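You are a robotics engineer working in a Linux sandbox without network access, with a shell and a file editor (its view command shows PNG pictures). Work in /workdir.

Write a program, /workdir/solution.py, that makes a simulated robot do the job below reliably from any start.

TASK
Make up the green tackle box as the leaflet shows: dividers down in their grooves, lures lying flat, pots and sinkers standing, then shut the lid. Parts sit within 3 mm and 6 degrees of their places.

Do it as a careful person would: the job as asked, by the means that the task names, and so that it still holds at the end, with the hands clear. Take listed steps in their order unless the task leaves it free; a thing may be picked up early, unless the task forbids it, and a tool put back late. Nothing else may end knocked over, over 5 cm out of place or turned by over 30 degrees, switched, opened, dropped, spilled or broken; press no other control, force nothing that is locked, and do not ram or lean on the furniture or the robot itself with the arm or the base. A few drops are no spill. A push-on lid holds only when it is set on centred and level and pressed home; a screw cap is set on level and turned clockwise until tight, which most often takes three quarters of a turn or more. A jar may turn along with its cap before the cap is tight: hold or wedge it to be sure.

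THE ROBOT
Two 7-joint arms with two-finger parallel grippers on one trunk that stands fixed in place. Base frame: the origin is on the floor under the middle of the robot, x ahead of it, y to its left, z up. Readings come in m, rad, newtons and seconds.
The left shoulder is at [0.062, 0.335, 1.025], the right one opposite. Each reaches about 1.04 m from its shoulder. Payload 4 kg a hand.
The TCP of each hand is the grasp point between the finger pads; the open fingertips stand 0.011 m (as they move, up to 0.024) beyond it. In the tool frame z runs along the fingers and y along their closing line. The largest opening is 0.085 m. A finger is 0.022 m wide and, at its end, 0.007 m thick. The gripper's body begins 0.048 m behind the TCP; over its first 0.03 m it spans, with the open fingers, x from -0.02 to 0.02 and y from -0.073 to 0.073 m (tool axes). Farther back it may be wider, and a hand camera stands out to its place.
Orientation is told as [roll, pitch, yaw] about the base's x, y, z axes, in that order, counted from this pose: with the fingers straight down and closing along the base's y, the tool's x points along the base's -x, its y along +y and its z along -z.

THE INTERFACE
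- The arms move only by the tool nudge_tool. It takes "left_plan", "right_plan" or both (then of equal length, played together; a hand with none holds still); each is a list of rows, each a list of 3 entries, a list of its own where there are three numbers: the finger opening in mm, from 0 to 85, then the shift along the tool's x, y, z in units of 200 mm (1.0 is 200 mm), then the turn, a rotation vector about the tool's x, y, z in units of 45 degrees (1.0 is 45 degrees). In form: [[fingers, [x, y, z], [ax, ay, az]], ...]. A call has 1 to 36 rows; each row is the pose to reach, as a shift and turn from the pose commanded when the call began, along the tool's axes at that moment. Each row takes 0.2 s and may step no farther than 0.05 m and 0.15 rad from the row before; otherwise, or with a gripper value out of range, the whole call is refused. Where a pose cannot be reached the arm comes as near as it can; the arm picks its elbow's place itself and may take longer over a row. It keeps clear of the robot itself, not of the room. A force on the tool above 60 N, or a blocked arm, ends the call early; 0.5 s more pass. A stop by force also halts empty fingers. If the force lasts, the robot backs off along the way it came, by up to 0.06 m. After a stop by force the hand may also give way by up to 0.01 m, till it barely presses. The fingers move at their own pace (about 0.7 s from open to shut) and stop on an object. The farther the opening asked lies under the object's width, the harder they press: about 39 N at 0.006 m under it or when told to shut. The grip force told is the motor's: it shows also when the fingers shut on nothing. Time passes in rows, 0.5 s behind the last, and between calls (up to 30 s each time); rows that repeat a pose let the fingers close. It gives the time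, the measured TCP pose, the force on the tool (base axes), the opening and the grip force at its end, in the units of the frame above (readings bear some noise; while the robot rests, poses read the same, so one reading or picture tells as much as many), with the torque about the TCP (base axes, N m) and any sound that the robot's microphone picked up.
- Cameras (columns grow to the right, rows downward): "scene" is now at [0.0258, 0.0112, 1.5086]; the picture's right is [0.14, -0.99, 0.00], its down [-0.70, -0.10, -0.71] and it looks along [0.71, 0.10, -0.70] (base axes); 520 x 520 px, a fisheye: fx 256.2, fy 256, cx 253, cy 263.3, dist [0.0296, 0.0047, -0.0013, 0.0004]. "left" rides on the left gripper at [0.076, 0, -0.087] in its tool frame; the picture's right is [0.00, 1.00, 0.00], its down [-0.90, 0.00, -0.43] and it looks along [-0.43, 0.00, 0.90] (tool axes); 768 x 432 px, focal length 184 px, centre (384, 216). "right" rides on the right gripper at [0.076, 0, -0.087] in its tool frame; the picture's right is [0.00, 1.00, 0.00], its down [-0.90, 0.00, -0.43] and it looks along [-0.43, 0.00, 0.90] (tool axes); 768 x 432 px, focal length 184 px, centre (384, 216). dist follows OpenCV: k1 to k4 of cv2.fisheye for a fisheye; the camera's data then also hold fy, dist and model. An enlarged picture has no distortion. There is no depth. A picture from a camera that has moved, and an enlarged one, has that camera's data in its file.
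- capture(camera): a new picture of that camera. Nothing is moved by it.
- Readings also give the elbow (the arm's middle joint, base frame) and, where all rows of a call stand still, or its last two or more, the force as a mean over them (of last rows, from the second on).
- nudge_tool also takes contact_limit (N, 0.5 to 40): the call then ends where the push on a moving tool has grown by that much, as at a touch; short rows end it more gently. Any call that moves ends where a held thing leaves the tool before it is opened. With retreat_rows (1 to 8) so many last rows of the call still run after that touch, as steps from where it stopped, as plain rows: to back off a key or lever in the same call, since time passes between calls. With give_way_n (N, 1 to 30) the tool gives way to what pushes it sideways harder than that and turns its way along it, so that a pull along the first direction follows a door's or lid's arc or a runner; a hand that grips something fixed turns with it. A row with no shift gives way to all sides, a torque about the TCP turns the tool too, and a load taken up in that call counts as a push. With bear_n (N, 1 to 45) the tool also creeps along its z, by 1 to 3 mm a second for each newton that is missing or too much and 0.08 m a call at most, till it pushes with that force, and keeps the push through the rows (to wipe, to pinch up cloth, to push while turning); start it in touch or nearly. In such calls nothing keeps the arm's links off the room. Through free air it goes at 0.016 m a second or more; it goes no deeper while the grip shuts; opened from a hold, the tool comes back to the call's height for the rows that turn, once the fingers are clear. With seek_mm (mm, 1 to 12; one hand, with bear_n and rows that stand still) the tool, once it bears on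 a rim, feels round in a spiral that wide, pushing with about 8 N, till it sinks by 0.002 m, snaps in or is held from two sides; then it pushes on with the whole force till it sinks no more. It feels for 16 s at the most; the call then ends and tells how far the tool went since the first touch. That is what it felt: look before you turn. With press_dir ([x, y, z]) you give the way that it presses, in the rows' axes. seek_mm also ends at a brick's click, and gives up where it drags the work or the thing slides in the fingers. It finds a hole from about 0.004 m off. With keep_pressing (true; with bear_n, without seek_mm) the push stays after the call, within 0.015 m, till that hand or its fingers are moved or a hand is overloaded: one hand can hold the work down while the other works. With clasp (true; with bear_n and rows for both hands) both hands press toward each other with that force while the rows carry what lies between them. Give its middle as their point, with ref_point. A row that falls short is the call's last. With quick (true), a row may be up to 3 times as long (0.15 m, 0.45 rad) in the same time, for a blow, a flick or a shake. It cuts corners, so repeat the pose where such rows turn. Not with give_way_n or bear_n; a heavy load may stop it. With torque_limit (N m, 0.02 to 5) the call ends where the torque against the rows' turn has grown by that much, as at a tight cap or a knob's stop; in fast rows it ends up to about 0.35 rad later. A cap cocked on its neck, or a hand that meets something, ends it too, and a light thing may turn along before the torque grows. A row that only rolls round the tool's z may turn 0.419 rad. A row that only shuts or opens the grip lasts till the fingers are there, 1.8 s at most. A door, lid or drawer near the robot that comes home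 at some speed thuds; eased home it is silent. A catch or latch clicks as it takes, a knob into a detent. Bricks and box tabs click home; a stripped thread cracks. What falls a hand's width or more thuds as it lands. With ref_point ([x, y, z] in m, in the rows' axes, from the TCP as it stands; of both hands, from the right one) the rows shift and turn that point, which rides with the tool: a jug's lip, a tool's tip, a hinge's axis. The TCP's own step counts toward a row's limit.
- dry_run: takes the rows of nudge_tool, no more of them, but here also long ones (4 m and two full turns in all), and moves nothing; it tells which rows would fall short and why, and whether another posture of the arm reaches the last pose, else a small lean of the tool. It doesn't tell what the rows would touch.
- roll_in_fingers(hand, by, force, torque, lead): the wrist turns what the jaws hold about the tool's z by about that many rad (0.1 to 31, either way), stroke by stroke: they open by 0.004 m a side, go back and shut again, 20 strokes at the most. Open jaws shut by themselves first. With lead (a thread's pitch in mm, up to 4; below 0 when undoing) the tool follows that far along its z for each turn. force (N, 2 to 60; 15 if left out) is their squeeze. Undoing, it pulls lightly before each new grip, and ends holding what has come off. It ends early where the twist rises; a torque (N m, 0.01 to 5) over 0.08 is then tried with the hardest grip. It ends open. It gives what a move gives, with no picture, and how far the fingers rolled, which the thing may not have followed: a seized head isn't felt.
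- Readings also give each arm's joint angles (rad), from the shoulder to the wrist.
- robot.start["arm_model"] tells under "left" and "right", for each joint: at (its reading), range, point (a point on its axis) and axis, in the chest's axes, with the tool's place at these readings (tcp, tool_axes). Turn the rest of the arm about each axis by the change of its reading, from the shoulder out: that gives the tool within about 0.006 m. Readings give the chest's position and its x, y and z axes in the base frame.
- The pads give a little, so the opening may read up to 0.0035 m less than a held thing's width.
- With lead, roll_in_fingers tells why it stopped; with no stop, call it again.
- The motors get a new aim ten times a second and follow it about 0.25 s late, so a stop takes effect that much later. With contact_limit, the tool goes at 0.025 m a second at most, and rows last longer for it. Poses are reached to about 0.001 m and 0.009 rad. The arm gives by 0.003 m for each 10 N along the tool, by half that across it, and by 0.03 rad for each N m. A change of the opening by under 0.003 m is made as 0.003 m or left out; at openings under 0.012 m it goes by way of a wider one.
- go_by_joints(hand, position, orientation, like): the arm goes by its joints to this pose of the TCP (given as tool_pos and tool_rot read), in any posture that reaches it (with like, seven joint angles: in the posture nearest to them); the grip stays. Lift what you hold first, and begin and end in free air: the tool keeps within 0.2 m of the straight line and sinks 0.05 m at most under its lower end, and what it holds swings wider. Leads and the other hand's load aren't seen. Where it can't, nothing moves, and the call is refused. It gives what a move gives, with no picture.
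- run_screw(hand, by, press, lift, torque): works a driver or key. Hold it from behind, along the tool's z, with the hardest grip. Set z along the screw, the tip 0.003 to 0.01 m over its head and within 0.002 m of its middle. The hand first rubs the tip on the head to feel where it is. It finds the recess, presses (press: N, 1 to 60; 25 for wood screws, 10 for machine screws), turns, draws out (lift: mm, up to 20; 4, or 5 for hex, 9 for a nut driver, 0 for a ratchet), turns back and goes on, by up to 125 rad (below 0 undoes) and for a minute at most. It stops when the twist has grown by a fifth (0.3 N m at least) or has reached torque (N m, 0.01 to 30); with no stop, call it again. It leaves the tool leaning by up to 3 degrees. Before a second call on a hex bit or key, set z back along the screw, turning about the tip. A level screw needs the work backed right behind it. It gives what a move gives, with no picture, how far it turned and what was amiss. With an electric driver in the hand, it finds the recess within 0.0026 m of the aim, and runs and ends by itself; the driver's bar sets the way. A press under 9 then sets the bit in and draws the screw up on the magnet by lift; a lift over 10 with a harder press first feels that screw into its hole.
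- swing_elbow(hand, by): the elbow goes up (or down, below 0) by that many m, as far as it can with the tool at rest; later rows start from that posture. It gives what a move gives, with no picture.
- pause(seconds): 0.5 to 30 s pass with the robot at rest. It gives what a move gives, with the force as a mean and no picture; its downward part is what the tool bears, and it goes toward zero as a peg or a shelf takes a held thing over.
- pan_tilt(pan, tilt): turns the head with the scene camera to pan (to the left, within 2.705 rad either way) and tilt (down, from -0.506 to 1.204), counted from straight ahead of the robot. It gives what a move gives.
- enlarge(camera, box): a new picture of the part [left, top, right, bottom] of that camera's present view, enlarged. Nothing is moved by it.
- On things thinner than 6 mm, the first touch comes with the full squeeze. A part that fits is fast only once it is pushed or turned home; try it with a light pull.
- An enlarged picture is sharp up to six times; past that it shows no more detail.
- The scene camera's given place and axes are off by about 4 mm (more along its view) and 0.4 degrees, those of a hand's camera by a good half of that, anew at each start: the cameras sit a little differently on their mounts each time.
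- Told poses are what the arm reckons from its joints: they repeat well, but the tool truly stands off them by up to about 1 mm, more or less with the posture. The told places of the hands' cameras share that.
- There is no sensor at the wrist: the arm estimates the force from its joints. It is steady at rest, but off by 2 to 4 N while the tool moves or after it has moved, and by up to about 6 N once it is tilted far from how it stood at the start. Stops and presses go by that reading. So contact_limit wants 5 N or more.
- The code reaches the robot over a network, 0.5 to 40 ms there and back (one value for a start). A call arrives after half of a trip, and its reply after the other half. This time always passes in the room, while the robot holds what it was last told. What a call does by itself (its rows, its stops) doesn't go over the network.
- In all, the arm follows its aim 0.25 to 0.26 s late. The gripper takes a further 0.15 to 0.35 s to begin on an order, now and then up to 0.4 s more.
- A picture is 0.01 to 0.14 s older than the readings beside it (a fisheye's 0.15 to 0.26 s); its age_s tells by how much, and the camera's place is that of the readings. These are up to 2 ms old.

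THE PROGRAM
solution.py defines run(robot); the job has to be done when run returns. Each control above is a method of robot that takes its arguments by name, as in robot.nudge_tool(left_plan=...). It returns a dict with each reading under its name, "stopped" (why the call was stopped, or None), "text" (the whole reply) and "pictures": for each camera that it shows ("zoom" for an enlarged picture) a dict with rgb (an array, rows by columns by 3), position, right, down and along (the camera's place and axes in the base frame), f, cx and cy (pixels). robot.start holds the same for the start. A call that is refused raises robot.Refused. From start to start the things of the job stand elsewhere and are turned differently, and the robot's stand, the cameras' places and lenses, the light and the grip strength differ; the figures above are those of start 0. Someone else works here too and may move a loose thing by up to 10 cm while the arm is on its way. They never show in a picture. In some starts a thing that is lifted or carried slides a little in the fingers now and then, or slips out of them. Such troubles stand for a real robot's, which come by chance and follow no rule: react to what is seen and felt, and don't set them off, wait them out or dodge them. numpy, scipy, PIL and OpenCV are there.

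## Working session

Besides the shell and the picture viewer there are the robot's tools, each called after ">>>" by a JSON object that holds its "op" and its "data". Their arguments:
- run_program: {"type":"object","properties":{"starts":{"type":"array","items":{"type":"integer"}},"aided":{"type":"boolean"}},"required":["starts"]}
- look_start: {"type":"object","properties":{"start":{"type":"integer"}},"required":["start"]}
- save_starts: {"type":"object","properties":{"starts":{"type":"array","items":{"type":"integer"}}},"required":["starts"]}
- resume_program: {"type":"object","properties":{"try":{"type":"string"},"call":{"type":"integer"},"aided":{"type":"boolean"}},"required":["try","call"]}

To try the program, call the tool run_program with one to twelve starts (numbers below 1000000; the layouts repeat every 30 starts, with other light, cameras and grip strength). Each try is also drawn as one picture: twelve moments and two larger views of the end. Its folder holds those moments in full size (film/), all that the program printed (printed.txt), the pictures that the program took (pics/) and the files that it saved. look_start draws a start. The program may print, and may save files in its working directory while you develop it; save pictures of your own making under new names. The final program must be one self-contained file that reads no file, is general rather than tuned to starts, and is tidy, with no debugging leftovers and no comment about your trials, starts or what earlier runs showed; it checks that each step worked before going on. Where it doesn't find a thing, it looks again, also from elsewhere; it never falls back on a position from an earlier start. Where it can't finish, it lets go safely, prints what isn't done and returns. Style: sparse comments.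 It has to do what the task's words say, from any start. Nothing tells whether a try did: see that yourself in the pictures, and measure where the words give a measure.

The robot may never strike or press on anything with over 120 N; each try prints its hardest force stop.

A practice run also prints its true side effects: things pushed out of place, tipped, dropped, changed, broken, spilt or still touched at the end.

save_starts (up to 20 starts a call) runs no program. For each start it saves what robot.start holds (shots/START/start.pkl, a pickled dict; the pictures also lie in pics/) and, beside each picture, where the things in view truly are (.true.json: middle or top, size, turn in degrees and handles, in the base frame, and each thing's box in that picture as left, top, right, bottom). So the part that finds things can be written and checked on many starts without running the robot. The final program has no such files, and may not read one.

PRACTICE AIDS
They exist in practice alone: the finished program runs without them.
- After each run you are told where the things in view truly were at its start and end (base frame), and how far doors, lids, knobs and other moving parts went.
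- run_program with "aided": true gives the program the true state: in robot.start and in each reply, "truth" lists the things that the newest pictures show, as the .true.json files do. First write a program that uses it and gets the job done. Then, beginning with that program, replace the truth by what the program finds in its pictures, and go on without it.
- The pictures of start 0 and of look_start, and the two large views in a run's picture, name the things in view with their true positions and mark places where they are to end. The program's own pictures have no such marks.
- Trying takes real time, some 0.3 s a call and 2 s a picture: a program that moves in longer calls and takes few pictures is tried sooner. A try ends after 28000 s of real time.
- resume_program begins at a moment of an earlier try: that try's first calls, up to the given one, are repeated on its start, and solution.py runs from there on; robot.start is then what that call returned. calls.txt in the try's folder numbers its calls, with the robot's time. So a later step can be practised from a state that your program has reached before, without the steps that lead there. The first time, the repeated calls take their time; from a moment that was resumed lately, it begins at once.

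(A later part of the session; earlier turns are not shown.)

```bash
cd /workdir && cat exp/dev.py && sed -n 495,530p runs/064_start211/calls.txt | cut -c1-260
```

```text
import pickle, inspect, traceback, time
LOG = []
class Spy:
    """dev only: keeps pictures with readings and truth"""
    def __init__(s, robot):
        s.r = robot; s.start = robot.start; s.Refused = robot.Refused; s.last = robot.start; s.tag = ''; s.truth = robot.start.get('truth'); s.n = 0
        if not all(h in s.start['pictures'] for h in HANDS):
            s.start = dict(s.start, pictures={h: robot.capture(camera=h)['pictures'][h] for h in HANDS})
    def __getattr__(s, name):
        def call(**kw):
            r = getattr(s.r, name)(**kw); s.n += 1
            if r.get('truth'): s.truth = r['truth']
            if name in ('enlarge', 'capture'):
                p = dict(list(r['pictures'].values())[0]); p['rgb'] = cv2.imencode('.png', p['rgb'])[1] if 'look_round' in str([f.function for f in inspect.stack(0)[:4]]) else cv2.imencode('.jpg', p['rgb'],[1,95])[1]
                f = sys._getframe(1); chain = []
                while f and len(chain) < 4: chain.append(f.f_code.co_name); f = f.f_back
                LOG.append(dict(pic=p, cam=kw['camera'], tag=s.tag, by=chain[1:], n=s.n, read={k: v for k, v in s.last.items() if k not in ('pictures', 'text', 'truth', 'arm_model')}, truth=r.get('truth')))
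            else:
                s.last = r
                extra = [l for l in r['text'].split('\n') if not l.startswith(('stops so far','t:', 'left', 'right', 'chest', 'head', 'truth'))]
                if extra: print('   [%d %.0fs] %s' % (s.n, r['t'], ' | '.join(extra).replace('the force on the tool changed by as much as was asked','touch').split('; the commanded')[0][:140]))
            return r
        return call
    def save(s): pickle.dump(LOG, open('log.pkl', 'wb'))
    def things(s, name): return [t for t in s.truth if name in t['name']]
import sys

_fit=fit
def fit(T, sights, moves, blockers=()):
    r=_fit(T, sights, moves, blockers)
    if LOG and LOG[-1].get('cam','scene')!='scene' and len(sights)==1:
        LOG[-1].setdefault('fits',[]).append(dict(T0=T,T=r[0],q=r[1],camera=sights[0][0].camera,blockers=[np.float32(b) for b in blockers],shape=[k.name for k in KINDS if k.shape is sights[0][1]] or sights[0][1]))
    return r

_print=print; _out=open('log.txt','w')
def print(*a): _print(*a,file=_out,flush=True)


def report(robot, job):
    robot.capture(camera='scene'); tr=robot.truth
    if not tr or job.world.box is None: return
    t=[t for t in tr if t['name'].endswith('tackle box')][0]
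    B=job.world.box.copy(); B[:3,3]=[*t['centre'][:2],TABLE]
    out=[]
    for u in tr:
        p=apply(inverse(B),u['centre'])/MM
        if not any(k.name in u['name'] for k in KINDS) or 'holder' in u['name']: continue
        e=min([(p[:2]-[groove(n),r*ROW] for k,r,n in LEAFLET if k.name in u['name'])][0],key=np.linalg.norm)
        out.append(f"{u['name'].split()[1][:5]} {e[0]:.0f},{e[1]:.0f},z{p[2]:.0f},t{u['tilt']}"+(f",y{(u['yaw']-t['yaw']+90)%180-90:.0f}" if 'lure' in u['name'] else ''))
    print('END',' | '.join(out))

def brief(a,job):
    w=job.world
    if isinstance(a,Thing): return f"{a.kind.name}@{np.round(a.place,3)}"+(f" box{np.round(apply(inverse(w.box),a.place)/MM)}" if w.off_box(a.place)<0.03 else '')+('' if a.upright else f' tilt{np.arccos(np.clip(a.T[2,2],-1,1))/DEG:.0f}')
    if isinstance(a,Stance): return f"{a.hand} p{a.price:.1f} w{a.hold.width} o{a.opening} lean{np.arccos(-(a.T@a.hold.tool)[2,2].clip(-1,1))/DEG:.0f}"
    if isinstance(a,np.ndarray) and a.size<4: return str(np.round(a,3))
    if isinstance(a,(int,str)): return str(a)
    return ''
def trace(cls,name,after=None):
    f=getattr(cls,name)
    def g(self,*a,**k):
        spy=self.rig.robot
        if not after: print(f"[{spy.n} {spy.last['t']:.0f}s] {name}",*[brief(x,self) for x in a])
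        if name in('take','flatten'): spy.tag=a[0].kind.name
        r=f(self,*a,**k)
        if after: after(self,r,*a)
        return r
    setattr(cls,name,g)
for n in 'fetch turn_over survey confirm search inspect take put set_down coax shove prepare flatten draw_box lower_lid latch make_room clear check withdraw'.split(): trace(Job,n)
def truth_of(job,kind,place):
    c=[t for t in job.rig.robot.truth or [] if kind.name in t['name'] and 'holder' not in t['name']]
    return min(c,key=lambda t:np.linalg.norm(place-t['centre']),default=None)
def a_see(job,r,thing,*a):
    t=truth_of(job,thing.kind,thing.place)
    print(f"      see q{thing.quality:.2f}",*([np.round((thing.place-t['centre'])[:2]/MM,1),f"t{t['tilt']}"] if t else []))
trace(Job,'see',a_see)
trace(Job,'see_roll',lambda job,r,*a:print(f'      roll {r/DEG:.1f}'))
_grip=Rig.grip
def grip(self,hand,opening):
    r=_grip(self,hand,opening)
    if sys._getframe(1).f_code.co_name=='pinch' and self.now[hand+'_grip_force']>0: print(f"      pinch {opening:.1f}->{r:.1f} {self.now[hand+'_grip_force']:.0f}N",np.round(self.now[hand+'_force']))
    return r
Rig.grip=grip
def a_book(job,r,thing,*a):
    w=job.world; s=min([s for s in range(15) if LEAFLET[s][0] is thing.kind],key=lambda s:apart(w.seat(s),thing.T)[0]); D=inverse(w.seat(s))@thing.T
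    if w.off_box(thing.place)<0: print('      book',s,np.round(D[:3,3]/MM,1),round(np.arcsin(D[1,0])/DEG,1)*(not thing.kind.round),f'q{thing.quality:.2f}','LOOSE' if thing in w.loose else '')
trace(Job,'book',a_book)
def a_survey(job,r):
    w=job.world
    if not any('world0' in e for e in LOG): LOG.append(dict(world0=dict(front=w.front,wall=w.wall,box=w.box,lid=w.lid,rack=w.rack,cards=w.cards,loose=[(t.kind.name,t.T) for t in w.loose])))
trace(Job,'survey',a_survey)
trace(Job,'take_stock',lambda job,r,*a:print('      stock',r,'missing',[k.name for k in job.world.missing().elements()],'lid',job.world.lid and round(job.world.lid/DEG),' '.join(f'{t.kind.name[:3]}{t.quality:.2f}' for t in job.world.loose if t.kind is not DIVIDER)))
_look_round=Job.look_round
def look_round(self,place,region,*a):
    v=_look_round(self,place,region,*a); w=self.world
    LOG.append(dict(round=[(x.camera,x.blockers) for x in v],place=place,truth=self.rig.robot.truth,tag='round',world=dict(front=w.front,wall=w.wall,box=w.box,lid=w.lid,rack=w.rack,cards=w.cards,packed=dict(w.packed),loose=[(t.kind.name,t.T,t.sure) for t in w.loose])))
    return v
Job.look_round=look_round
_locate=locate
def locate(kind,views,place,reach,world):
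    t=time.time(); F=_locate(kind,views,place,reach,world)
    for r in F[:1]:
        u=truth_of(JOBS[-1],kind,r.place)
        print('      locate',kind.name,np.round(apply(inverse(world.box),r.place)/MM),f't{r.tilt/DEG:.0f} q{r.quality:.2f}',*(['err',np.round((r.place-u['centre'])/MM),f"t{u['tilt']}"] if u else []),f'{time.time()-t:.1f}s')
    if not F: print('      locate',kind.name,'-')
    return F
JOBS=[]
_init=Job.__init__
def init(self,robot): _init(self,robot); JOBS.append(self)
Job.__init__=init
_step=Job.step
def step(self):
    if self.rig.robot.last['t']>TMAX: raise Stuck('dev time limit')
    return _step(self)
Job.step=step; TMAX=2400
_cal=Rig.calibrate
def cal(self,h):
    r=_cal(self,h); print('cal',h,round(r[0],2),(r[1][:3,3]/MM).round(1)); return r
Rig.calibrate=cal
_run=run
def run(robot):
    robot=Spy(robot)
    try:
        main(robot); report(robot,JOBS[-1])
    except Exception:
        print(traceback.format_exc())
    robot.save()
main=_run
_likeness=likeness
def likeness(a,b):
    r=_likeness(a,b); _out.write(f' like{r:.2f}'); return r
_approach=Rig.approach
def approach(self,hand,T,stride=0.02):
    try: return _approach(self,hand,T,stride)
    except Trouble:
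        B=JOBS[-1].world.box; now=self.tool(hand)
        print('      blocked in',sys._getframe(1).f_code.co_name,'short',np.round((now-T)[:3,3]@B[:3,:3]/MM,1),'force',np.round(np.array(self.now[hand+'_force'])@B[:3,:3]),'tip',np.round(apply(inverse(B)@now,Z*tip_depth(self.width(hand))*MM)/MM,1),'w',round(self.width(hand),1)); raise
Rig.approach=approach
495 613.5 s enlarge
496 613.6 s enlarge
497 647.3 s go_by_joints
498 648.5 s nudge_tool
499 651.2 s go_by_joints
500 651.2 s enlarge
501 653.5 s nudge_tool
502 653.6 s enlarge
503 654.3 s nudge_tool
504 655.0 s nudge_tool
505 655.8 s nudge_tool
506 656.5 s nudge_tool
507 657.8 s nudge_tool
508 658.5 s nudge_tool
509 659.2 s nudge_tool
510 659.9 s nudge_tool
511 660.6 s nudge_tool
512 661.7 s nudge_tool
513 666.2 s nudge_tool
514 667.4 s nudge_tool
515 668.7 s nudge_tool
516 669.8 s nudge_tool
517 672.4 s go_by_joints
518 672.4 s enlarge
519 672.4 s enlarge
520 672.5 s enlarge
521 672.5 s enlarge
522 672.5 s enlarge
523 672.5 s enlarge
524 683.6 s nudge_tool
525 690.1 s go_by_joints
526 691.2 s go_by_joints
527 691.2 s enlarge
528 694.7 s nudge_tool
529 694.7 s enlarge
530 695.5 s nudge_tool
```

```bash
cd /workdir && cat src/e_plan.py
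```

```text
# ---------------------------------------------------------------- planning

LID_OPENING = 24


class World:
    """What stands where. Packed parts are kept by their place in the leaflet, in the box's frame."""

    def __init__(self):
        self.front = self.wall = self.box = self.lid = self.rack = None
        self.cards, self.loose, self.packed, self.drawn = [], [], {}, np.zeros(3)

    def floors(self):
        table = block((self.front / MM, self.back() / MM), (-1200, self.wall / MM), (TABLE / MM - 40, TABLE / MM))
        return np.vstack([table, placed(self.box, BOX_BODY[0])])

    def back(self):
        return max([self.front + 0.63] + [card[0, 3] + 0.17 for card in self.cards])

    def room(self):
        wall, back = self.wall / MM, self.back() / MM
        return np.vstack([block((-500, 1500), (wall, wall + 300), (0, 2500), 8),
                          block((back, back + 300), (-1500, 1500), (0, 2500), 12),
                          block((-150, 147), (-600, 600), (0, 900), 8), block((-60, 70), (-60, 60), (0, 1600), 20)]
                         + [placed(card, CARD_BODY) for card in self.cards])

    def part(self, slot):
        return Thing(LEAFLET[slot][0], self.box @ self.packed[slot], sure=True)

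    def things(self, without=None):
        return [thing for thing in self.loose + [self.part(slot) for slot in self.packed]
                if without is None or thing.kind is not without.kind or apart(thing.T, without.T)[0] > MM]

    def rack_body(self):
        return RACK_BODY[:0] if self.rack is None else placed(self.rack, RACK_BODY)

    def parts(self, without=None):
        return np.vstack([placed(self.box, BOX_BODY[1:]), self.rack_body()]
                         + [placed(thing.T, thing.kind.body) for thing in self.things(without)])

    def obstacles(self, without=None):
        return np.vstack([self.room(), self.parts(without), placed(lid_pose(self.box, self.lid), LID_BODY)])

    def blocks(self):
        return np.vstack([self.floors(), self.obstacles()])

    def screens(self, without=None):
        """The blocks that can't be seen through."""
        return np.vstack([self.parts(without), placed(lid_pose(self.box, self.lid), LID_OPAQUE)])

    def off_box(self, place):
        """How far outside the box's outline a place lies."""
        return (np.abs(apply(inverse(self.box), place))[..., :2] - [0.123, 0.0605]).max(-1)

    def veiled(self, place):
        """Whether a place lies under the open lid."""
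        x, y, _ = apply(inverse(self.box), place)
        return abs(x) < 0.14 and 0.06 < y < 0.15

    def over_rack(self, place):
        return self.rack is not None and (np.abs(apply(inverse(self.rack), place)[:2]) < [0.1, 0.02]).all()

    def racked(self, thing):
        return thing.kind is DIVIDER and thing.upright and self.over_rack(thing.place)

    def floor_under(self, place):
        return self.seat(0)[2, 3] if self.off_box(place) < 0 else TABLE + 6 * MM * self.over_rack(place)

    def move_rack(self, T):
        """Where the rack isn't known any more, nor are the dividers in it."""
        for thing in list(filter(self.racked, self.loose)):
            if T is None:
                self.loose.remove(thing)
            else:
                thing.T = T @ inverse(self.rack) @ thing.T
        self.rack = T

    def move_box(self, T):
        for thing in self.loose:
            if self.off_box(thing.place) < 0:
                thing.T = T @ inverse(self.box) @ thing.T
        self.box = T

    def correct(self, place, reach, by):
        """Passes a correction on to the things near a place that only a survey has shown."""
        for thing in self.loose:
            if not thing.sure and not self.racked(thing) and np.linalg.norm(thing.place - place) < reach:
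                thing.T = shifted(thing.T, by * [1, 1, 0])

    def seat(self, slot):
        _, row, number = LEAFLET[slot]
        return self.box @ pose(np.array([groove(number), row * ROW, FLOOR]) * MM)

    def missing(self):
        return Counter(kind for kind, _, _ in LEAFLET) - Counter(thing.kind for thing in self.things())

    def due(self):
        return [slot for slot in range(len(LEAFLET)) if slot not in self.packed]

    def strays(self):
        return [thing for thing in self.loose if self.off_box(thing.place) < 3 * MM]

    def seating(self, thing):
        """The nearest free slot for a thing, and the pose in that seat which is most like its own."""
        slot = min((slot for slot in self.due() if LEAFLET[slot][0] is thing.kind),
                   key=lambda slot: apart(self.seat(slot), thing.T)[0])
        if thing.kind.round and thing.upright:
            return slot, pose(self.seat(slot)[:3, 3], thing.T[:3, :3])
        return slot, min(spun(self.seat(slot), 180), key=lambda T: apart(T, thing.T)[1])

    def to_open(self, thing):
        """The way from a thing in the box to the middle line of its row, clear of what stands across that."""
        x, y, _ = apply(inverse(self.box), thing.place)
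        spot, along = apply(self.box, [x, np.sign(y) * ROW * MM, 12 * MM]), self.box[:3, 0]
        ahead, back = 0.1 * depths(spot, 0.1 * np.array([along, -along]), self.parts(thing))
        wanted = min(0.048, (ahead + back) / 2)
        return (spot - thing.place) * [1, 1, 0] + along * (max(0, wanted - back) - max(0, wanted - ahead))

    def pack(self, thing, slot):
        """A divider's groove tells its place better than a picture does."""
        self.loose.remove(thing)
        self.packed[slot] = inverse(self.box) @ (self.seat(slot) if thing.kind is DIVIDER else thing.T)

    def unpack(self, slot):
        self.loose.append(self.part(slot))
        del self.packed[slot]
        return self.loose[-1]

    def releases(self, slot):
        """The poses in which a part may be let go at its seat."""
        return spun(self.seat(slot), 5 if LEAFLET[slot][0].form == "pot" else 180)


class Hold:
    """A way to hold a part: a point of it lies at pad (across, up from the tip); all in mm.

    The fingers are asked for squeeze less than the width. In the box they let go at drop over the seat.
    """

    def __init__(self, point, rot, width, pad=(0, 0), price=0.0, squeeze=5.5, drop=0.0):
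        self.width, self.price, self.squeeze, self.drop = width, price, squeeze, drop * MM
        self.tool = pose((np.array(point) - rot @ [pad[0], 0, tip_depth(width) - pad[1]]) * MM, rot)


def pitched(pitch, heading=0, roll=0):
    return turn(Z * heading * DEG) @ turn(X * roll * DEG) @ turn(Y * pitch * DEG) @ DOWN


PITCHES = (0, 12, -12, 25, -25, 40, -40)


def corner(pitch):
    """The place on a pitched pad's end that is to meet a part: the lower, the more it is pitched."""
    return -11 * np.clip(pitch / 45, -1, 1), 0


@functools.cache
def packing_holds(kind):
    """The holds that leave the fingers room at the part's seat."""
    if kind is DIVIDER:
        beside_sinker = [Hold((0, y, z), pitched(pitch, 90), 2.5, corner(pitch), 4)
                         for y, z in ((11, 19.5), (15, 22)) for pitch in (45, -45)]
        return beside_sinker + [Hold((0, 0, 29.5), pitched(pitch, 90), 2.5, (0, bite - abs(pitch) / 15), price)
                                for pitch in PITCHES for bite, price in ((13, 0), (6, 3))]
    if kind is SINKER:
        return [Hold((0, 0, z), pitched(45, 0, roll), 16.3, corner(45), price + abs(roll) / 2, drop=19.8 - z)
                for z, price in ((5, 0), (7, 2)) for roll in (0, 2, -2)]
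    if kind.round:
        return [Hold((0, 0, z - abs(pitch) / 30), pitched(pitch), 28, corner(pitch), price)
                for pitch in PITCHES for z, price in ((19, 0), (22.5, 4))]
    return [Hold((12 * (kind is not CRANK), 0, 4.5), pitched(pitch, heading), kind.width, corner(pitch))
            for pitch in PITCHES for heading in (0, 180)]


@functools.cache
def all_holds(kind):
    """Every sound pinch on a part, from all sides and with any part of the pads."""
    across, ends, faces = np.eye(3), turn(X * 90 * DEG), turn(Z * 90 * DEG)
    if kind is DIVIDER:
        pinches = [((0, y, z), faces, 2.5, abs(y) / 30) for y in (0, -18, 18) for z in (8, 21.5)]
        pinches += [((0, 0, z), across, 55, 0.5) for z in (5.5, 14.75, 24)]
        pinches += [((0, y, 14.75), ends, 29.5, 0.5 + abs(y) / 30) for y in (0, -15, 15)]
    elif kind is SINKER:
        pinches = [((0, 0, 7), across, 16, 0), ((0, 0, 13), across, 14.5, 1), ((0, 0, 11), ends, 22, 2)]
    elif kind.round:
        pinches = [((0, 0, z), across, 27.5, price) for z, price in ((13, 0), (22, 0.3), (24, 2), (4, 1.5))]
        pinches += [((x, 0, 13), ends, 26, 0.5 - x / 5) for x in (0, -9)]
    else:
        pinches = [((x, 0, kind.height / 2 / MM), turn(Z * yaw * DEG) @ turn(X * roll * DEG), kind.width,
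                    abs(yaw) / 12 + abs(roll) / 10 + abs(x - 10) / 10)
                   for x in (10, 0) for yaw in (0, 25, -25) for roll in (0, 15, -15)]
    pads = [((0, 9), 0), ((0, 5), 0.2), ((0, 2), 0.8)] + [
        ((side * x, up), price) for x, up, price in ((7, 4, 0.6), (3.5, 1.5, 1), (9.5, 1.5, 1.5)) for side in (1, -1)]
    return [Hold(point, frame @ turn(Y * angle * DEG) @ DOWN @ turn(Z * flip), width, pad, price + extra,
                 1.7 if kind is SINKER and width < 16 else 5.5)  # a hard squeeze pushes a taper out of the fingers
            for point, frame, width, price in pinches for angle in range(0, 360, 15) for flip in (0, np.pi)
            for pad, extra in pads[:2 if width < 3 else None]]


def sliding_holds(kind):
    """Pinches that needn't bear a part's weight: at its top, or on a lure anywhere along it or at its ends."""
    if kind is SINKER:
        return [Hold((0, 0, z), pitched(pitch), width, corner(pitch), price, squeeze)
                for pitch in PITCHES for z, width, price, squeeze in ((5, 16.3, 0, 5.5), (13, 14.2, 2, 1.7))]
    if kind.round:
        return [Hold((0, 0, z), pitched(pitch), 28, corner(pitch), price) for pitch in PITCHES for z, price in ((22, 0), (23.8, 2))]
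    points = skin(kind, 600)[0] / MM
    pinches = [(x, 0, 2 * points[np.abs(points[:, 0] - x) < 11, 1].max(), abs(x - 8) / 12)
               for x in np.arange(points[:, 0].min() + 4, points[:, 0].max(), 1)] + [(0, 90, np.ptp(points[:, 0]) - 1, 4)]
    return [Hold((x, 0, 5.5), pitched(pitch, heading + half, roll), width, corner(pitch), price + abs(roll) / 5)
            for x, heading, width, price in pinches for half in (0, 180)
            for pitch, roll in ((0, 0), (20, 0), (-20, 0), (0, 7), (0, -7))]


def fingertips(point, headings):
    """Shut fingers, set down on a point; the first heading is the best."""
    return [Hold(point, pitched(pitch, heading), 0, (-11 * np.sign(pitch), 0), 2.0 * (heading != headings[0]))
            for pitch in PITCHES for heading in headings]


def wall_holds():
    return [Hold((groove(number), -57.5, RIM), pitched(pitch, heading), 7, (0, 7))
            for number in (1.5, 3.5, 4.5, 6.5, 8.5) for pitch in (0, 25, -25) for heading in (0, 180)]


def lid_path(box, along, flip, pitch, lean):
    """Tool poses that straddle the lid's edge: the far finger tips it over, the near one lets it down."""
    path = []
    for angle in [*np.linspace(LID_STOP / DEG + 4, 84, 9), *np.linspace(68, 15 - 0.36 * lean, 13)]:
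        leaning = turn(X * np.interp(angle, [20, 70], [lean, 0]) * DEG)
        rot = leaning @ turn(Y * pitch * DEG) @ turn(Z * flip * DEG) @ DOWN
        edge = apply(lid_pose(pose(), angle * DEG), np.array([along, 1 - LID_LENGTH, 1]) * MM)
        aside = leaning @ Y * (-10.5 if angle > 75 else 10.5)
        path.append(pose(edge + (aside - rot[:, 2] * (tip_depth(LID_OPENING) - np.interp(angle, [10, 60], [7, 12]))) * MM, rot))
    return box @ np.array(path)


# How a hand meets a part at pose T: with that opening, from the posture q, which lies at lift above it.
Stance = namedtuple("Stance", "price hand hold T opening lift q")
Move = namedtuple("Move", "price thing pick put")
Stroke = namedtuple("Stroke", "stance way press")


def cheapest(options):
    return min(filter(None, options), key=lambda option: option.price, default=None)


def lean_price(tools):
    lean = np.arccos(np.clip(-tools[..., 2, 2], -1, 1)) / DEG
    return np.where(lean < 62, (lean / 42) ** 2, np.inf)


class Planner:
    SWIVELS = np.array([0, 0.35, -0.35, 0.7, -0.7, 1.1, -1.1])

    def __init__(self, rig, world):
        self.rig, self.world = rig, world
        self.shunned = {hand: [] for hand in HANDS}

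    def supposing(self, **changes):
        """A planner for a world that differs from this one."""
        other = copy.copy(self)
        other.world = copy.copy(self.world)
        vars(other.world).update(changes)
        return other

    def other_arm(self, hand, parked=False):
        other = HANDS[hand == "left"]
        T, links = self.rig.chains[other].links(PARKED if parked else self.rig.joints(other))
        return np.vstack([links[0], placed(T[0], block((-70, 70), (-70, 70), (-240, 25), 25))])

    def postures(self, hand, paths, fixed):
        """For each path of tool poses, the price and the first posture of the arm's best way along it."""
        chain, count = self.rig.chains[hand], len(self.SWIVELS)
        swivel, q, first = np.tile(self.SWIVELS, len(paths)), None, None
        price, fixed = 0.4 * np.abs(swivel), np.vstack([fixed, self.world.floors(), self.other_arm(hand, parked=True)])
        for T in np.repeat(paths, count, axis=0).transpose(1, 0, 2, 3):
            before = q
            q, sound = chain.solve(T, swivel, q)
            first = q if first is None else first
            gap = clearance(chain.links(q)[1], fixed)
            sound &= (gap > 0) & (np.abs(q[:, 6]) < 2.85) & (np.abs(q[:, 5]) > 0.25) & (q[:, 3] > 0.3)
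            if before is not None:
                sound &= np.abs(q - before).max(1) < 1
            for posture in self.shunned[hand]:
                sound &= np.abs(q - posture).max(1) > 0.25
            strain = 6 * np.maximum(0, 0.75 - q[:, 3]) + 2 * np.maximum(0, 0.6 - np.abs(q[:, 5])) + 0.05 * q[:, 6] ** 2
            price += np.where(sound, strain + 60 * (0.03 - gap), np.inf) / paths.shape[1]
        best = price.reshape(-1, count).argmin(1) + count * np.arange(len(paths))
        return price[best], first[best]

    def stances(self, hold, poses, margins, fixed, body=None, slanted=False):
        """Each hand's best stance at one of the poses, the fingers open by one of the margins (mm)."""
        poses = poses[np.isfinite(lean_price(poses @ hold.tool))]
        shut = placed(poses @ hold.tool, gripper(hold.width))
        room = clearance(shut, self.world.floors()) if len(poses) else np.zeros(0)
        if (room > -MM).any():
            poses, room = (a[(room > -MM) & (clearance(shut, fixed) > 0.2 * MM)] for a in (poses, room))
        if not (room > -MM).any():
            return {}
        tools = poses @ hold.tool
        lifts, price = np.tile(0.07 * Z, (len(poses), 1)), lean_price(tools) + np.maximum(0, 1 - room / MM)
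< truncated lines 305-378 >
... return self.supposing(box=shifted(self.world.box, -self.world.drawn))

    def ahead(self, slot, loose=()):
        """A planner for the time when a slot's turn has come."""
        seats = [inverse(self.world.box) @ self.world.seat(before) for before in range(slot)]
        return self.supposing(loose=list(loose), packed=dict(enumerate(seats)))

    def gets(self, thing):
        """Whether a thing can be picked up when its turn has come, even if the lid hangs a little lower."""
        slot = self.world.seating(thing)[0]
        then = self.ahead(slot, [thing]).supposing(lid=self.world.lid + 6 * DEG)
        return bool(then.pack(thing, slot) or not self.world.racked(thing) and then.relay(thing))

    def reaches(self, slot):
        kind, fixed = LEAFLET[slot][0], self.world.obstacles()
        return any(self.puts(kind, hold, self.world.releases(slot), fixed) for hold in packing_holds(kind))

    def reaches_all(self):
        """Whether the box can be filled and shut where it stands."""
        return all(self.ahead(slot).reaches(slot) for slot in range(len(LEAFLET))) and bool(self.lid_way())

    def shove(self, thing, seat):
        """A stance from which the fingers pinch a thing and slide it to a seat, or None."""
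        fixed, found = self.world.obstacles(thing), []
        spins = spun(pose(), 15 if thing.kind.round else 360)
        for hold, margin in itertools.product(sliding_holds(thing.kind), (7, 3.5)):
            free = clearance(placed(seat @ spins @ hold.tool, gripper(min(85, hold.width + margin))), fixed) > 0.2 * MM
            for stance in self.stances(hold, thing.T @ spins[free], (margin,), fixed).values() if free.any() else ():
                found.append(stance._replace(price=stance.price + hold.price - margin / 3))
        return cheapest(found)

    def clearings(self, thing):
        """Clear places on the table, the handiest first, each in all headings."""
        spots = grid(np.arange(self.world.front + 0.09, 0.66, 0.03), np.arange(-0.4, 0.37, 0.04), [TABLE + 0.02])
        fixed = np.vstack([self.world.obstacles(thing), self.undrawn().world.obstacles(thing)])
        gap = clearance(rods(spots, spots + 0.15 * Z, 0)[:, None], fixed, 0.11)
        price = np.linalg.norm(spots[:, :2] - [0.47, 0], axis=1) - 5 * gap + 0.5 * np.linalg.norm(spots - thing.place, axis=1)
        kept = []
        for k in np.argsort(price):
            if gap[k] > 0.045 and all(np.linalg.norm(spots[k] - spot) > 0.1 for spot in kept):
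                kept.append(spots[k])
        return [spun(flat_pose(*spot[:2]), 30) for spot in kept[:4]]

    def rests(self, thing):
        """Stacks of poses in which to put a thing on the table: standing, or else lying so that it can be stood up next."""
        kind, clearings = thing.kind, self.clearings(thing)
        standing = [np.vstack([spots, spots @ kind.flip]) if thing.flipped else spots for spots in clearings]
        lying = [spots @ kind.fallen for spots in clearings if kind.fallen is not None]
        then = self.supposing(loose=[other for other in self.world.loose if other is not thing])
        yield from standing
        for poses in lying[:2]:
            if handy := [T for T in poses if then.move(Thing(kind, T), standing[:1], all_holds(kind))]:
                yield np.array(handy)
        yield from lying

    def touch(self, T, holds, margin, without=None):
        """The best stance at something that isn't to be lifted, or None."""
        fixed = self.world.obstacles(without)
        return cheapest(stance._replace(price=stance.price + hold.price) for hold in holds
                        for stance in self.stances(hold, T[None], (margin,), fixed).values())

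    def stroke(self, thing, by):
        """A stance of the shut fingertips on top of a thing and their way, which draws or rolls it along; or None."""
        if thing.kind is DIVIDER and abs(thing.T[2, 0]) > 0.99:
            return self.poke(thing, by)
        points = apply(thing.T, skin(thing.kind)[0])
        top = np.append(thing.place[:2], points[np.linalg.norm((points - thing.place)[:, :2], axis=1) < 9 * MM, 2].max())
        axis = thing.T[:3, 2 if thing.kind.round else 0]
        rolls = unit(np.cross(axis, Z)) * (thing.kind is not DIVIDER and abs(axis[2]) < 0.7)
        way = rolls * np.clip(2 * by @ rolls, -0.018, 0.018)
        if not (thing.kind.round and rolls.any()):  # along a lying pot or sinker the fingertips only slide
            way += by - rolls * (by @ rolls)
        if np.linalg.norm(way) < 3 * MM:
            return None
        way *= min(1, 0.028 / np.linalg.norm(way))
        ahead = unit(by) @ self.world.box[:3, :3]
        holds = [Hold(point, pitched(pitch, heading), 0, (-11 * np.sign(pitch), 0), point @ ahead / 16 + abs(pitch) / 12 + offset)
                 for heading in range(0, 360, 90) for pitch in (0, 20, -20) for x, y in grid((0, 4, -4, 8, -8), (0, 4, -4))
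                 for point, offset in [(turn(Z * heading * DEG) @ (x, y, 0), np.hypot(x, y) / 8)] if not (pitch and x)]
        T, fixed = pose(top, self.world.box[:3, :3]), self.world.obstacles(thing)
        for share in (1, 0.6, 0.3):
            tools = np.array([shifted(T @ hold.tool, share * way - MM * Z) for hold in holds])
            free = clearance(placed(tools, gripper(0)), fixed) > 0.2 * MM
            stance = self.touch(T, itertools.compress(holds, free), 0, thing)
            if stance:
                return Stroke(stance, share * way, (1.2 if thing.kind.form == "lure" else 2.2) * MM)

    def poke(self, divider, by):
        """Like a stroke, for a divider that lies flat: one finger pushes at an edge, if need be slantwise."""
        others, found = self.world.obstacles(divider), []
        flat = flat_pose(*divider.place[:2], np.arctan2(*divider.T[1::-1, 1]), self.world.floor_under(divider.place) + MM)
        for T, half in zip(spun(flat, 90), (27.5, 14.75) * 2):
            ahead, aside, _ = by @ T[:3, :3]
            ways = np.array([[far, np.clip(aside, -0.65 * far, 0.65 * far), 0] for far in np.arange(max(ahead, 0.012), 0, -MM)]) @ T[:3, :3].T
            room = clearance(placed(np.array([shifted(divider.T, way) for way in ways]), DIVIDER.body), others)
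            way = next(itertools.compress(ways, room > -0.5 * MM), np.zeros(3))
            way, holds = way + 2 * MM * unit(way), []
            for width in range(0, 86, 12) if way @ unit(by) > MM else ():
                tips = [Hold((-half - 0.6 - face, y, 0), pitched(pitch, heading), width, (-11 * np.sign(pitch), 0), abs(y) / 6 + abs(pitch) / 8)
                        for face in (-width / 2, width / 2 + 6.5) for heading in (90, 270) for pitch in (0, 12, -12) for y in range(-8, 9, 2)]
                gaps = [clearance(placed(shifted(T, share * way) @ [hold.tool for hold in tips], gripper(width)), blocks)
                        for share, blocks in ((0, self.world.obstacles()), (0.5, others), (1, others))]
                holds += itertools.compress(tips, np.min(gaps, axis=0) > 0.2 * MM)
            if stance := self.touch(T, sorted(holds, key=lambda hold: hold.price)[:40], 0):
                found.append(Stroke(stance, way, -0.7 * MM))
        return min(found, key=lambda stroke: np.linalg.norm(stroke.way - by), default=None)

    def ways_out(self, thing):
        """Short ways on the table that lead a thing away from what stands next to it; the best first."""
        ways, fixed = spun(pose(), 30)[:, :3, 0] * 0.024, self.world.obstacles(thing)
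        paths = np.array([[shifted(thing.T, share * way) for share in (0, 0.3, 1)] for way in ways])
        now, on_way, then = clearance(placed(paths, thing.kind.body).reshape(3 * len(ways), -1, 16), fixed, 0.05).reshape(-1, 3).T
        good = (on_way > now - MM) & (then > now + 6 * MM) & (paths[:, 2, 0, 3] > self.world.front + 0.05)
        return [ways[k] for k in np.argsort(-then)[:4] if good[k]]

    def box_places(self, toward, most):
        """Free places to draw the box to: the near ones first, and of those the most in the given direction."""
        world = self.world
        others = np.vstack([world.room(), world.rack_body()] + [
            placed(thing.T, thing.kind.body) for thing in world.loose if world.off_box(thing.place) > 0])
        body = np.vstack([BOX_OUTSIDE, placed(lid_pose(pose(), world.lid), LID_BODY)])
        now = clearance(placed(world.box[None], body), others)[0]
        for distance in np.arange(0.044, most, 0.033):
            for way in sorted(spun(pose(), 30)[:, :3, 0], key=lambda way: -way @ toward):
                path = np.array([shifted(world.box, way * distance * share) for share in np.linspace(0.2, 1, 5)])
                on_table = apply(path[-1], corners((-123, 123), (-61, 61), 0))[:, 0].min() > world.front
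                if way @ toward > 0 and on_table and clearance(placed(path, body), others).min() > min(now, 4 * MM):
                    yield path[-1]

    def lid_way(self):
        """The hand, its first posture and the style of the best way to shut the lid; or None."""
        world, found = self.world, []
        styles = list(itertools.product((-60, 60), (0, 180), (0, 20, -20), (25, 0)))
        paths = np.array([lid_path(world.box, *style)[[0, 0, 8, 14, 21]] for style in styles])
        paths[:, 0, 2, 3] += 0.05
        price = np.array([(pitch / 20) ** 2 + (lean == 0) for _, _, pitch, lean in styles])
        price[clearance(placed(paths, gripper(LID_OPENING)).reshape(len(paths), -1, 16), world.room()) < 0] = np.inf
        for hand in HANDS:
            strain, q = self.postures(hand, paths, world.room())
            found += zip(strain + price, [hand] * len(q), q, styles)
        least, *way = min(found, key=lambda f: f[0])
        return way if np.isfinite(least) else None

    def lookout(self, place, distance):
        """A hand, and postures in which its camera sees a place from all round, if there are any."""
        fixed, found = self.world.blocks(), []
        lid = placed(lid_pose(self.world.box, self.world.lid), LID_BODY)
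        ways = [pitched(0)] + [pitched(lean, heading) for lean in (17, 34, 50) for heading in range(0, 360, 30)]
        tools = np.array([spun(pose(place - rot[:, 2] * (distance + more), rot), 30) for more in (0, 0.04, 0.09) for rot in ways])
        blind = [np.mean([hidden(eye, place[None], lid) for eye in (ring @ self.rig.mounts["left"])[::2, :3, 3]]) for ring in tools]
        gap = clearance(placed(tools, gripper(85)).reshape(len(tools), -1, 16), fixed)
        price = 3 * lean_price(tools[:, 0]) + 6 * np.array(blind) + 25 * np.linalg.norm(tools[:, 0, :3, 3] - place, axis=1)
        free = np.flatnonzero(gap > 0.012)
        for hand, roll in itertools.product(HANDS, (0, 6)) if len(free) else ():
            strain, q = self.postures(hand, tools[free][:, [roll]], fixed)
            best = (strain + price[free]).argmin()
            found.append((strain[best] + price[free[best]], hand, q[best]))
        price, hand, q = min(found, key=lambda f: f[0], default=(np.inf, None, None))
        return (hand, [np.append(q[:6], roll) for roll in (-2.3, -0.77, 0.77, 2.3)]) if np.isfinite(price) else (None, [])

    def may_grip(self, hand, opening):
        """Whether the fingers have room to go to an opening where they are."""
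        sweep = np.vstack([gripper(width) for width in np.linspace(self.rig.width(hand), opening, 5)[1:]])
        return clearance(placed(self.rig.tool(hand)[None], sweep), self.world.blocks())[0] > 2 * MM

    def low_ways(self, hand, start, goal):
        """Paths of postures, first those on which a load would do least harm if it fell: low, clear of box and edge."""
        chain, world, random = self.rig.chains[hand], self.world, np.random.default_rng(0)
        shares = np.array([0, 0.2, 0.5, 0.8, 1])[:, None]
        bends = random.normal(size=(400, 2, 3)) * [0.13, 0.13, 0.07] * np.linspace(0, 1, 400)[:, None, None] ** 0.5
        bends[..., 2] = np.abs(bends[..., 2])
        bends = np.array([(0, 0), (1, 0), (0.75, 0.75), (0, 1), (0, 0)]) @ bends
        line = np.tile(start + shares * (goal - start), (len(bends), 1))
        T = chain.forward(line)[0]
        places = T[0, :3, 3] + shares * (T[-1] - T[0])[:3, 3] + bends
        T[:, :3, 3] = places.reshape(-1, 3)
        q, sound = chain.solve(T, line[:, 2], line)
        sound &= np.abs(q - line).max(1) < 1.2
        track = np.linspace(places[:, :-1], places[:, 1:], 4)
        risk = 1 + 20 * bends[:, 1:, 2] + np.mean(2 * (world.off_box(track) < 0.01) + 3 * (track[..., 0] < world.front + 0.08), 0)
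        order = np.argsort((risk * np.linalg.norm(np.diff(places, axis=1), axis=2)).sum(1))
        return [[start, *q[5 * k + 1:5 * k + 4], goal] for k in order if sound[5 * k:5 * k + 5].all()]

    def route(self, hand, goal, load):
        """Postures that lead to the goal without touching anything. A load, in the tool's frame, goes in short, gentle legs."""
        chain, start = self.rig.chains[hand], self.rig.joints(hand)
        fixed = np.vstack([self.world.blocks(), self.other_arm(hand)])
        body = np.vstack([gripper(self.rig.width(hand)), *load])

        def gap(a, b):
            T, links = chain.links(np.linspace(a, b, 2 + int(np.abs(a - b)[:6].max() / 0.03 + abs(a - b)[6] / 0.15)))
            return clearance(np.concatenate([links, placed(T, body)], 1), fixed).min()

        def detours(q):
            T = chain.forward(q)[0][0]
            backed, sound = chain.solve(shifted(T, -0.09 * T[:3, 2])[None], q[2], q[None])
            return [q, *backed[sound], *(q + np.outer([0.15, 0.35], [0, -1, 0, 0, 0, 0, 0])),
                    np.concatenate([q[:1] - 0.5 * q[2], PARKED[1:6], q[6:]])]

        def legs(path):
            return [(a, b) for a, b in itertools.pairwise(path) if a is not b]

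        def stops(a, b):
            return np.linspace(a, b, 2 + bool(load) * int(apart(*chain.forward([a, b])[0])[0] / 0.09))[1:]

        paths = self.low_ways(hand, start, goal) if load else []
        paths += sorted(([start, a, b, goal] for a in detours(start) for b in detours(goal)),
                        key=lambda path: sum(np.abs(b - a).max() + 0.5 for a, b in legs(path)))
        paths += [[start, via, goal] for via in goal + np.random.default_rng(0).normal(0, 0.25, (80, 7)) * (np.arange(7) < 4)]
        first, last, best = gap(start, start), gap(goal, goal), (-np.inf, None)
        for path in map(legs, paths):
            spare = np.inf
            for a, b in path[::-1]:
                have, room = gap(a, b), min(first if a is start else 1, max(last, MM) if b is goal else 1)
                spare = min(spare, have - min(room, 0.025) + 3 * MM) if have >= min(room - MM, 4 * MM) else -np.inf
                if spare <= best[0]:
                    break
            else:
                best = spare, path
            if best[0] >= 0:
                break
        if best[1] is None:
            raise Blocked("no free way for the arm")
        return [q for leg in best[1] for q in stops(*leg)]
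```

```bash
cd /workdir && sed -n 300,382p src/e_plan.py && cat src/d_rig.py
```

```text
            poses, room = (a[(room > -MM) & (clearance(shut, fixed) > 0.2 * MM)] for a in (poses, room))
        if not (room > -MM).any():
            return {}
        tools = poses @ hold.tool
        lifts, price = np.tile(0.07 * Z, (len(poses), 1)), lean_price(tools) + np.maximum(0, 1 - room / MM)
        if slanted:
            lifts, price = np.vstack([lifts, -0.11 * tools[:, :3, 2]]), np.append(price, price + 1)
            poses, tools = np.tile(poses, (2, 1, 1)), np.tile(tools, (2, 1, 1))
        paths = np.repeat(tools[:, None], 6, axis=1)
        paths[..., :3, 3] += lifts[:, None] * np.array([1, 0.7, 0.45, 0.25, 0.1, 0])[:, None]
        gaps = np.array([clearance(placed(paths, gripper(min(85, hold.width + margin))).reshape(len(paths), -1, 16), fixed)
                         for margin in margins])
        tight = np.where(gaps > 0.2 * MM, 3 / (1 + np.abs(gaps) / MM) - 20 * gaps + 0.7 * np.arange(len(margins))[:, None], np.inf)
        price += tight.min(0)
        openings = np.minimum(85, hold.width + np.array(margins)[tight.argmin(0)])
        for opening in set(openings):
            price[(openings == opening) & (clearance(placed(paths[:, 0], gripper(opening)), fixed) < 3 * MM)] = np.inf
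        if body is not None:
            load = placed(paths[:, :3] @ inverse(hold.tool), body).reshape(len(paths), -1, 16)
            price[clearance(load, fixed) < -1.5 * MM] = np.inf
        free, found = np.flatnonzero(np.isfinite(price)), {}
        for hand in HANDS if len(free) else ():
            strain, q = self.postures(hand, paths[free][:, [0, -1]], fixed)
            best = (strain + price[free]).argmin()
            k = free[best]
            if np.isfinite(strain[best]):
                found[hand] = Stance(strain[best] + price[k], hand, hold, poses[k], openings[k], lifts[k], q[best])
        return found

    def puts(self, kind, hold, targets, fixed):
        boxed = self.world.off_box(targets[0, :3, 3]) < 0
        margin = {"divider": 6.5, "sinker": 4}.get(kind.form, 2) if boxed else 9
        return self.stances(hold, pose(boxed * hold.drop * Z) @ targets, (margin,), fixed, kind.body)

    def move(self, thing, choices, holds):
        """The cheapest stances in which one hand takes a thing and puts it down, or None.

        Each choice is a stack of poses to put it in; a later one counts only if the earlier ones fail.
        """
        kind, fixed, picks = thing.kind, self.world.obstacles(thing), {}
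        poses = spun(thing.T, 15 if kind.round else 180 if kind is DIVIDER else 360)
        first = np.array([hold.price + lean_price(poses @ hold.tool).min() for hold in holds])
        for targets in choices:
            bounds = first + [lean_price(targets @ hold.tool).min() for hold in holds]
            best, least = None, np.inf
            for k in np.argsort(bounds, kind="stable"):
                if bounds[k] >= least - (1.5 if len(holds) > 100 else 0):
                    break
                if k not in picks:
                    picks[k] = self.stances(holds[k], poses, (17, 9, 4), fixed, kind.body, slanted=True)
                puts = self.puts(kind, holds[k], targets, fixed) if picks[k] else {}
                for hand in (hand for hand in puts if hand in picks[k]):
                    price = holds[k].price + picks[k][hand].price + puts[hand].price
                    if price < least:
                        best, least = Move(price, thing, picks[k][hand], puts[hand]), price
            if best:
                return best

    def fits(self, thing, stance):
        """Whether the fingers still have room where the thing has turned out to be."""
        path = np.array([shifted(thing.T @ stance.hold.tool, share * stance.lift) for share in (0, 0.15, 0.35)])
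        return clearance(placed(path, gripper(stance.opening)), self.world.obstacles(thing)).min() > -0.3 * MM

    def pack(self, thing, slot):
        return self.move(thing, [self.world.releases(slot)], packing_holds(thing.kind)) if thing.fit else None

    def relay(self, thing):
        """A move that stands a thing in the open, or at least lays it there; or None."""
        return self.move(thing, self.rests(thing), packing_holds(thing.kind) + all_holds(thing.kind))

    def overturn(self, lure):
        """A move that stands a lure on its head, leaning so far that it falls onto its other side; or None."""
        leans = [turn(Y * angle * DEG) for angle in (120, 114, 106)]
        leans = [pose(-Z * (lure.kind.cloud @ rot[2]).min(), rot) for rot in leans]
        return self.move(lure, [spots @ lean for lean in leans for spots in self.clearings(lure)[:2]], all_holds(lure.kind))

    def undrawn(self):
        """A planner for the box where it stood before it was drawn."""
        return self.supposing(box=shifted(self.world.box, -self.world.drawn))

    def ahead(self, slot, loose=()):
        """A planner for the time when a slot's turn has come."""
        seats = [inverse(self.world.box) @ self.world.seat(before) for before in range(slot)]


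# ---------------------------------------------------------------- the robot

class Trouble(Exception):
    """A step didn't go as planned."""


class Blocked(Trouble):
    """The arm can't get to a posture."""


def finger_lines(opening):
    """Sharp edges of both fingers, in the tool's frame."""
    lines = np.array([[(11, 1.6, -33), (11, 1.6, -6)], [(11, 6.7, -32), (11, 6.7, -14)],
                      [(-11, 0.1, -28), (-11, 0.1, -7)], [(7.5, 9.2, -6.7), (7.5, 11, -6.7)],
                      [(11, 0.6, -3), (11, 6, -3)]]) + [0, opening / 2, tip_depth(opening)]
    return [(line * [1, s, 1] * MM, ANY) for s in (-1, 1) for line in lines]


class Rig:
    """Moves the arms and takes pictures."""

    def __init__(self, robot):
        self.robot, self.now = robot, robot.start
        self.chains = {hand: Chain(robot.start, hand) for hand in HANDS}
        self.asked = {hand: min(85.0, self.width(hand)) for hand in HANDS}
        self.mounts = {hand: inverse(self.tool(hand)) @ View(robot.start["pictures"][hand]).camera for hand in HANDS}
        self.head = None

    def tool(self, hand):
        return pose(self.now[hand + "_tool_pos"],
                    Rotation.from_euler("xyz", self.now[hand + "_tool_rot"]).as_matrix() @ DOWN)

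    def joints(self, hand):
        return np.array(self.now[hand + "_joint angles"])

    def width(self, hand):
        return self.now[hand + "_width"] / MM

    def follow(self, hand, poses, touch=None):
        """One row for each pose; tells whether it ended at a touch of so many newtons."""
        steps = inverse(self.tool(hand)) @ np.array(poses)
        rows = [[float(self.asked[hand]), (step[:3, 3] / 0.2).tolist(),
                 (Rotation.from_matrix(step[:3, :3]).as_rotvec() / (45 * DEG)).tolist()] for step in steps]
        try:
            self.now = self.robot.nudge_tool(**{hand + "_plan": rows}, **({"contact_limit": touch} if touch else {}))
        except self.robot.Refused as refusal:
            raise Trouble(str(refusal))
        stopped = self.now["stopped"]
        if stopped and not (touch and "as was asked" in stopped):
            raise Trouble(stopped)
        return bool(stopped)

    def slide(self, hand, T, stride=0.02, touch=None):
        start = self.tool(hand)
        way, spin = T[:3, 3] - start[:3, 3], Rotation.from_matrix(T[:3, :3] @ start[:3, :3].T).as_rotvec()
        if np.linalg.norm(spin) > 40 * DEG:
            raise Trouble("the hand would have to turn too far")
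        rows = int(min(36, 1 + max(np.linalg.norm(way) / stride, np.linalg.norm(spin) / 0.12)))
        return self.follow(hand, [pose(start[:3, 3] + way * s, turn(spin * s) @ start[:3, :3])
                                  for s in np.arange(1, rows + 1) / rows], touch)

    def nudge(self, hand, by, stride=0.02, touch=None):
        return self.slide(hand, shifted(self.tool(hand), by), stride, touch)

    def approach(self, hand, T, stride=0.02):
        if self.slide(hand, T, stride, touch=10) or np.linalg.norm(self.now[hand + "_force"]) > 14:
            raise Trouble("something is in the fingers' way")

    def settle(self, hand, T, within=0.3 * MM):
        """Goes to T and works off what friction in the joints leaves over."""
        for _ in range(5):
            miss = apply(self.tool(hand), Z * 0.024) - apply(T, Z * 0.024)
            if np.linalg.norm(miss * [1, 1, 0.5]) < within and apart(self.tool(hand), T)[1] < 0.5 * DEG:
                return
            self.approach(hand, T)
        if apart(self.tool(hand), T)[0] > 2 * MM:
            raise Trouble("the arm falls short")

    def grip(self, hand, opening):
        self.asked[hand] = min(opening, 85)
        self.follow(hand, [self.tool(hand)])
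        return self.width(hand)

    def swing(self, hand, q, halvings=3):
        T = self.chains[hand].forward(q)[0][0]
        try:
            self.now = self.robot.go_by_joints(
                hand=hand, position=T[:3, 3].tolist(), like=q.tolist(),
                orientation=Rotation.from_matrix(T[:3, :3] @ DOWN).as_euler("xyz").tolist())
        except self.robot.Refused as refusal:
            if not halvings:
                raise Blocked(str(refusal))
            for stop in ((self.joints(hand) + q) / 2, q):
                self.swing(hand, stop, halvings - 1)
        if self.now["stopped"]:
            raise Blocked(self.now["stopped"])

    def look(self, hand, points):
        """The hand camera's picture of the part of its view that holds the points."""
        camera = self.tool(hand) @ self.mounts[hand]
        local = apply(inverse(camera), points)
        size = np.array([768, 432])
        pixels = np.clip(size / 2 + 183.5 * local[:, :2] / np.maximum(local[:, 2:], 0.01), 0, size)
        half = size * np.clip((np.ptp(pixels, axis=0) / size).max() / 2, 1 / 12, 0.49)
        middle = np.clip((pixels.min(0) + pixels.max(0)) / 2, half, size - half)
        reply = self.robot.enlarge(camera=hand, box=np.rint([middle - half, middle + half]).astype(int).ravel().tolist())
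        return View(reply["pictures"]["zoom"], camera, placed(self.tool(hand), gripper(self.width(hand))))

    def calibrate(self, hand):
        """How well the hand's camera shows the fingers, and how it sits on its mount by that."""
        sights, mount = [], self.mounts[hand]
        for opening in (85, 20):
            width = self.grip(hand, opening)
            view = self.look(hand, apply(self.tool(hand), corners((-11, 11), (-width / 2 - 22, width / 2 + 22), (-20, 30))))
            view.camera, view.blockers = mount, view.blockers[:0]
            sights.append((view, finger_lines(width)))
        moves = shifts(5 * MM, mount[:3, 0], mount[:3, 1]) + shifts(9 * MM, mount[:3, 2])
        fine = [move / 4 for move in moves] + turns(0.1 * DEG, X, Y) + turns(0.4 * DEG, Z)
        T, quality = max((fit(fit(pose(Z * start * MM), sights, moves)[0], sights, fine) for start in range(-12, 13, 3)),
                         key=lambda f: f[1])
        return quality, inverse(T) @ mount

    def overlook(self, place, half):
        """The scene camera's picture of what lies round a place."""
        if self.head is None:
            self.now = self.robot.pan_tilt(pan=0.0, tilt=0.9)
            self.head = self.robot.capture(camera="scene")["pictures"]["scene"]
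        head = self.head
        x, y, z = (np.dot(place - head["position"], head[k]) for k in ("right", "down", "along"))
        angle = np.arctan2(np.hypot(x, y), z)
        middle = [head["cx"], head["cy"]] + unit(np.array([x, y])) * head["f"] * angle * (1 + head["dist"][0] * angle ** 2)
        box = np.clip(np.rint([middle - half, middle + half]), 0, len(head["rgb"]))
        return View(self.robot.enlarge(camera="scene", box=box.astype(int).ravel().tolist())["pictures"]["zoom"])
```

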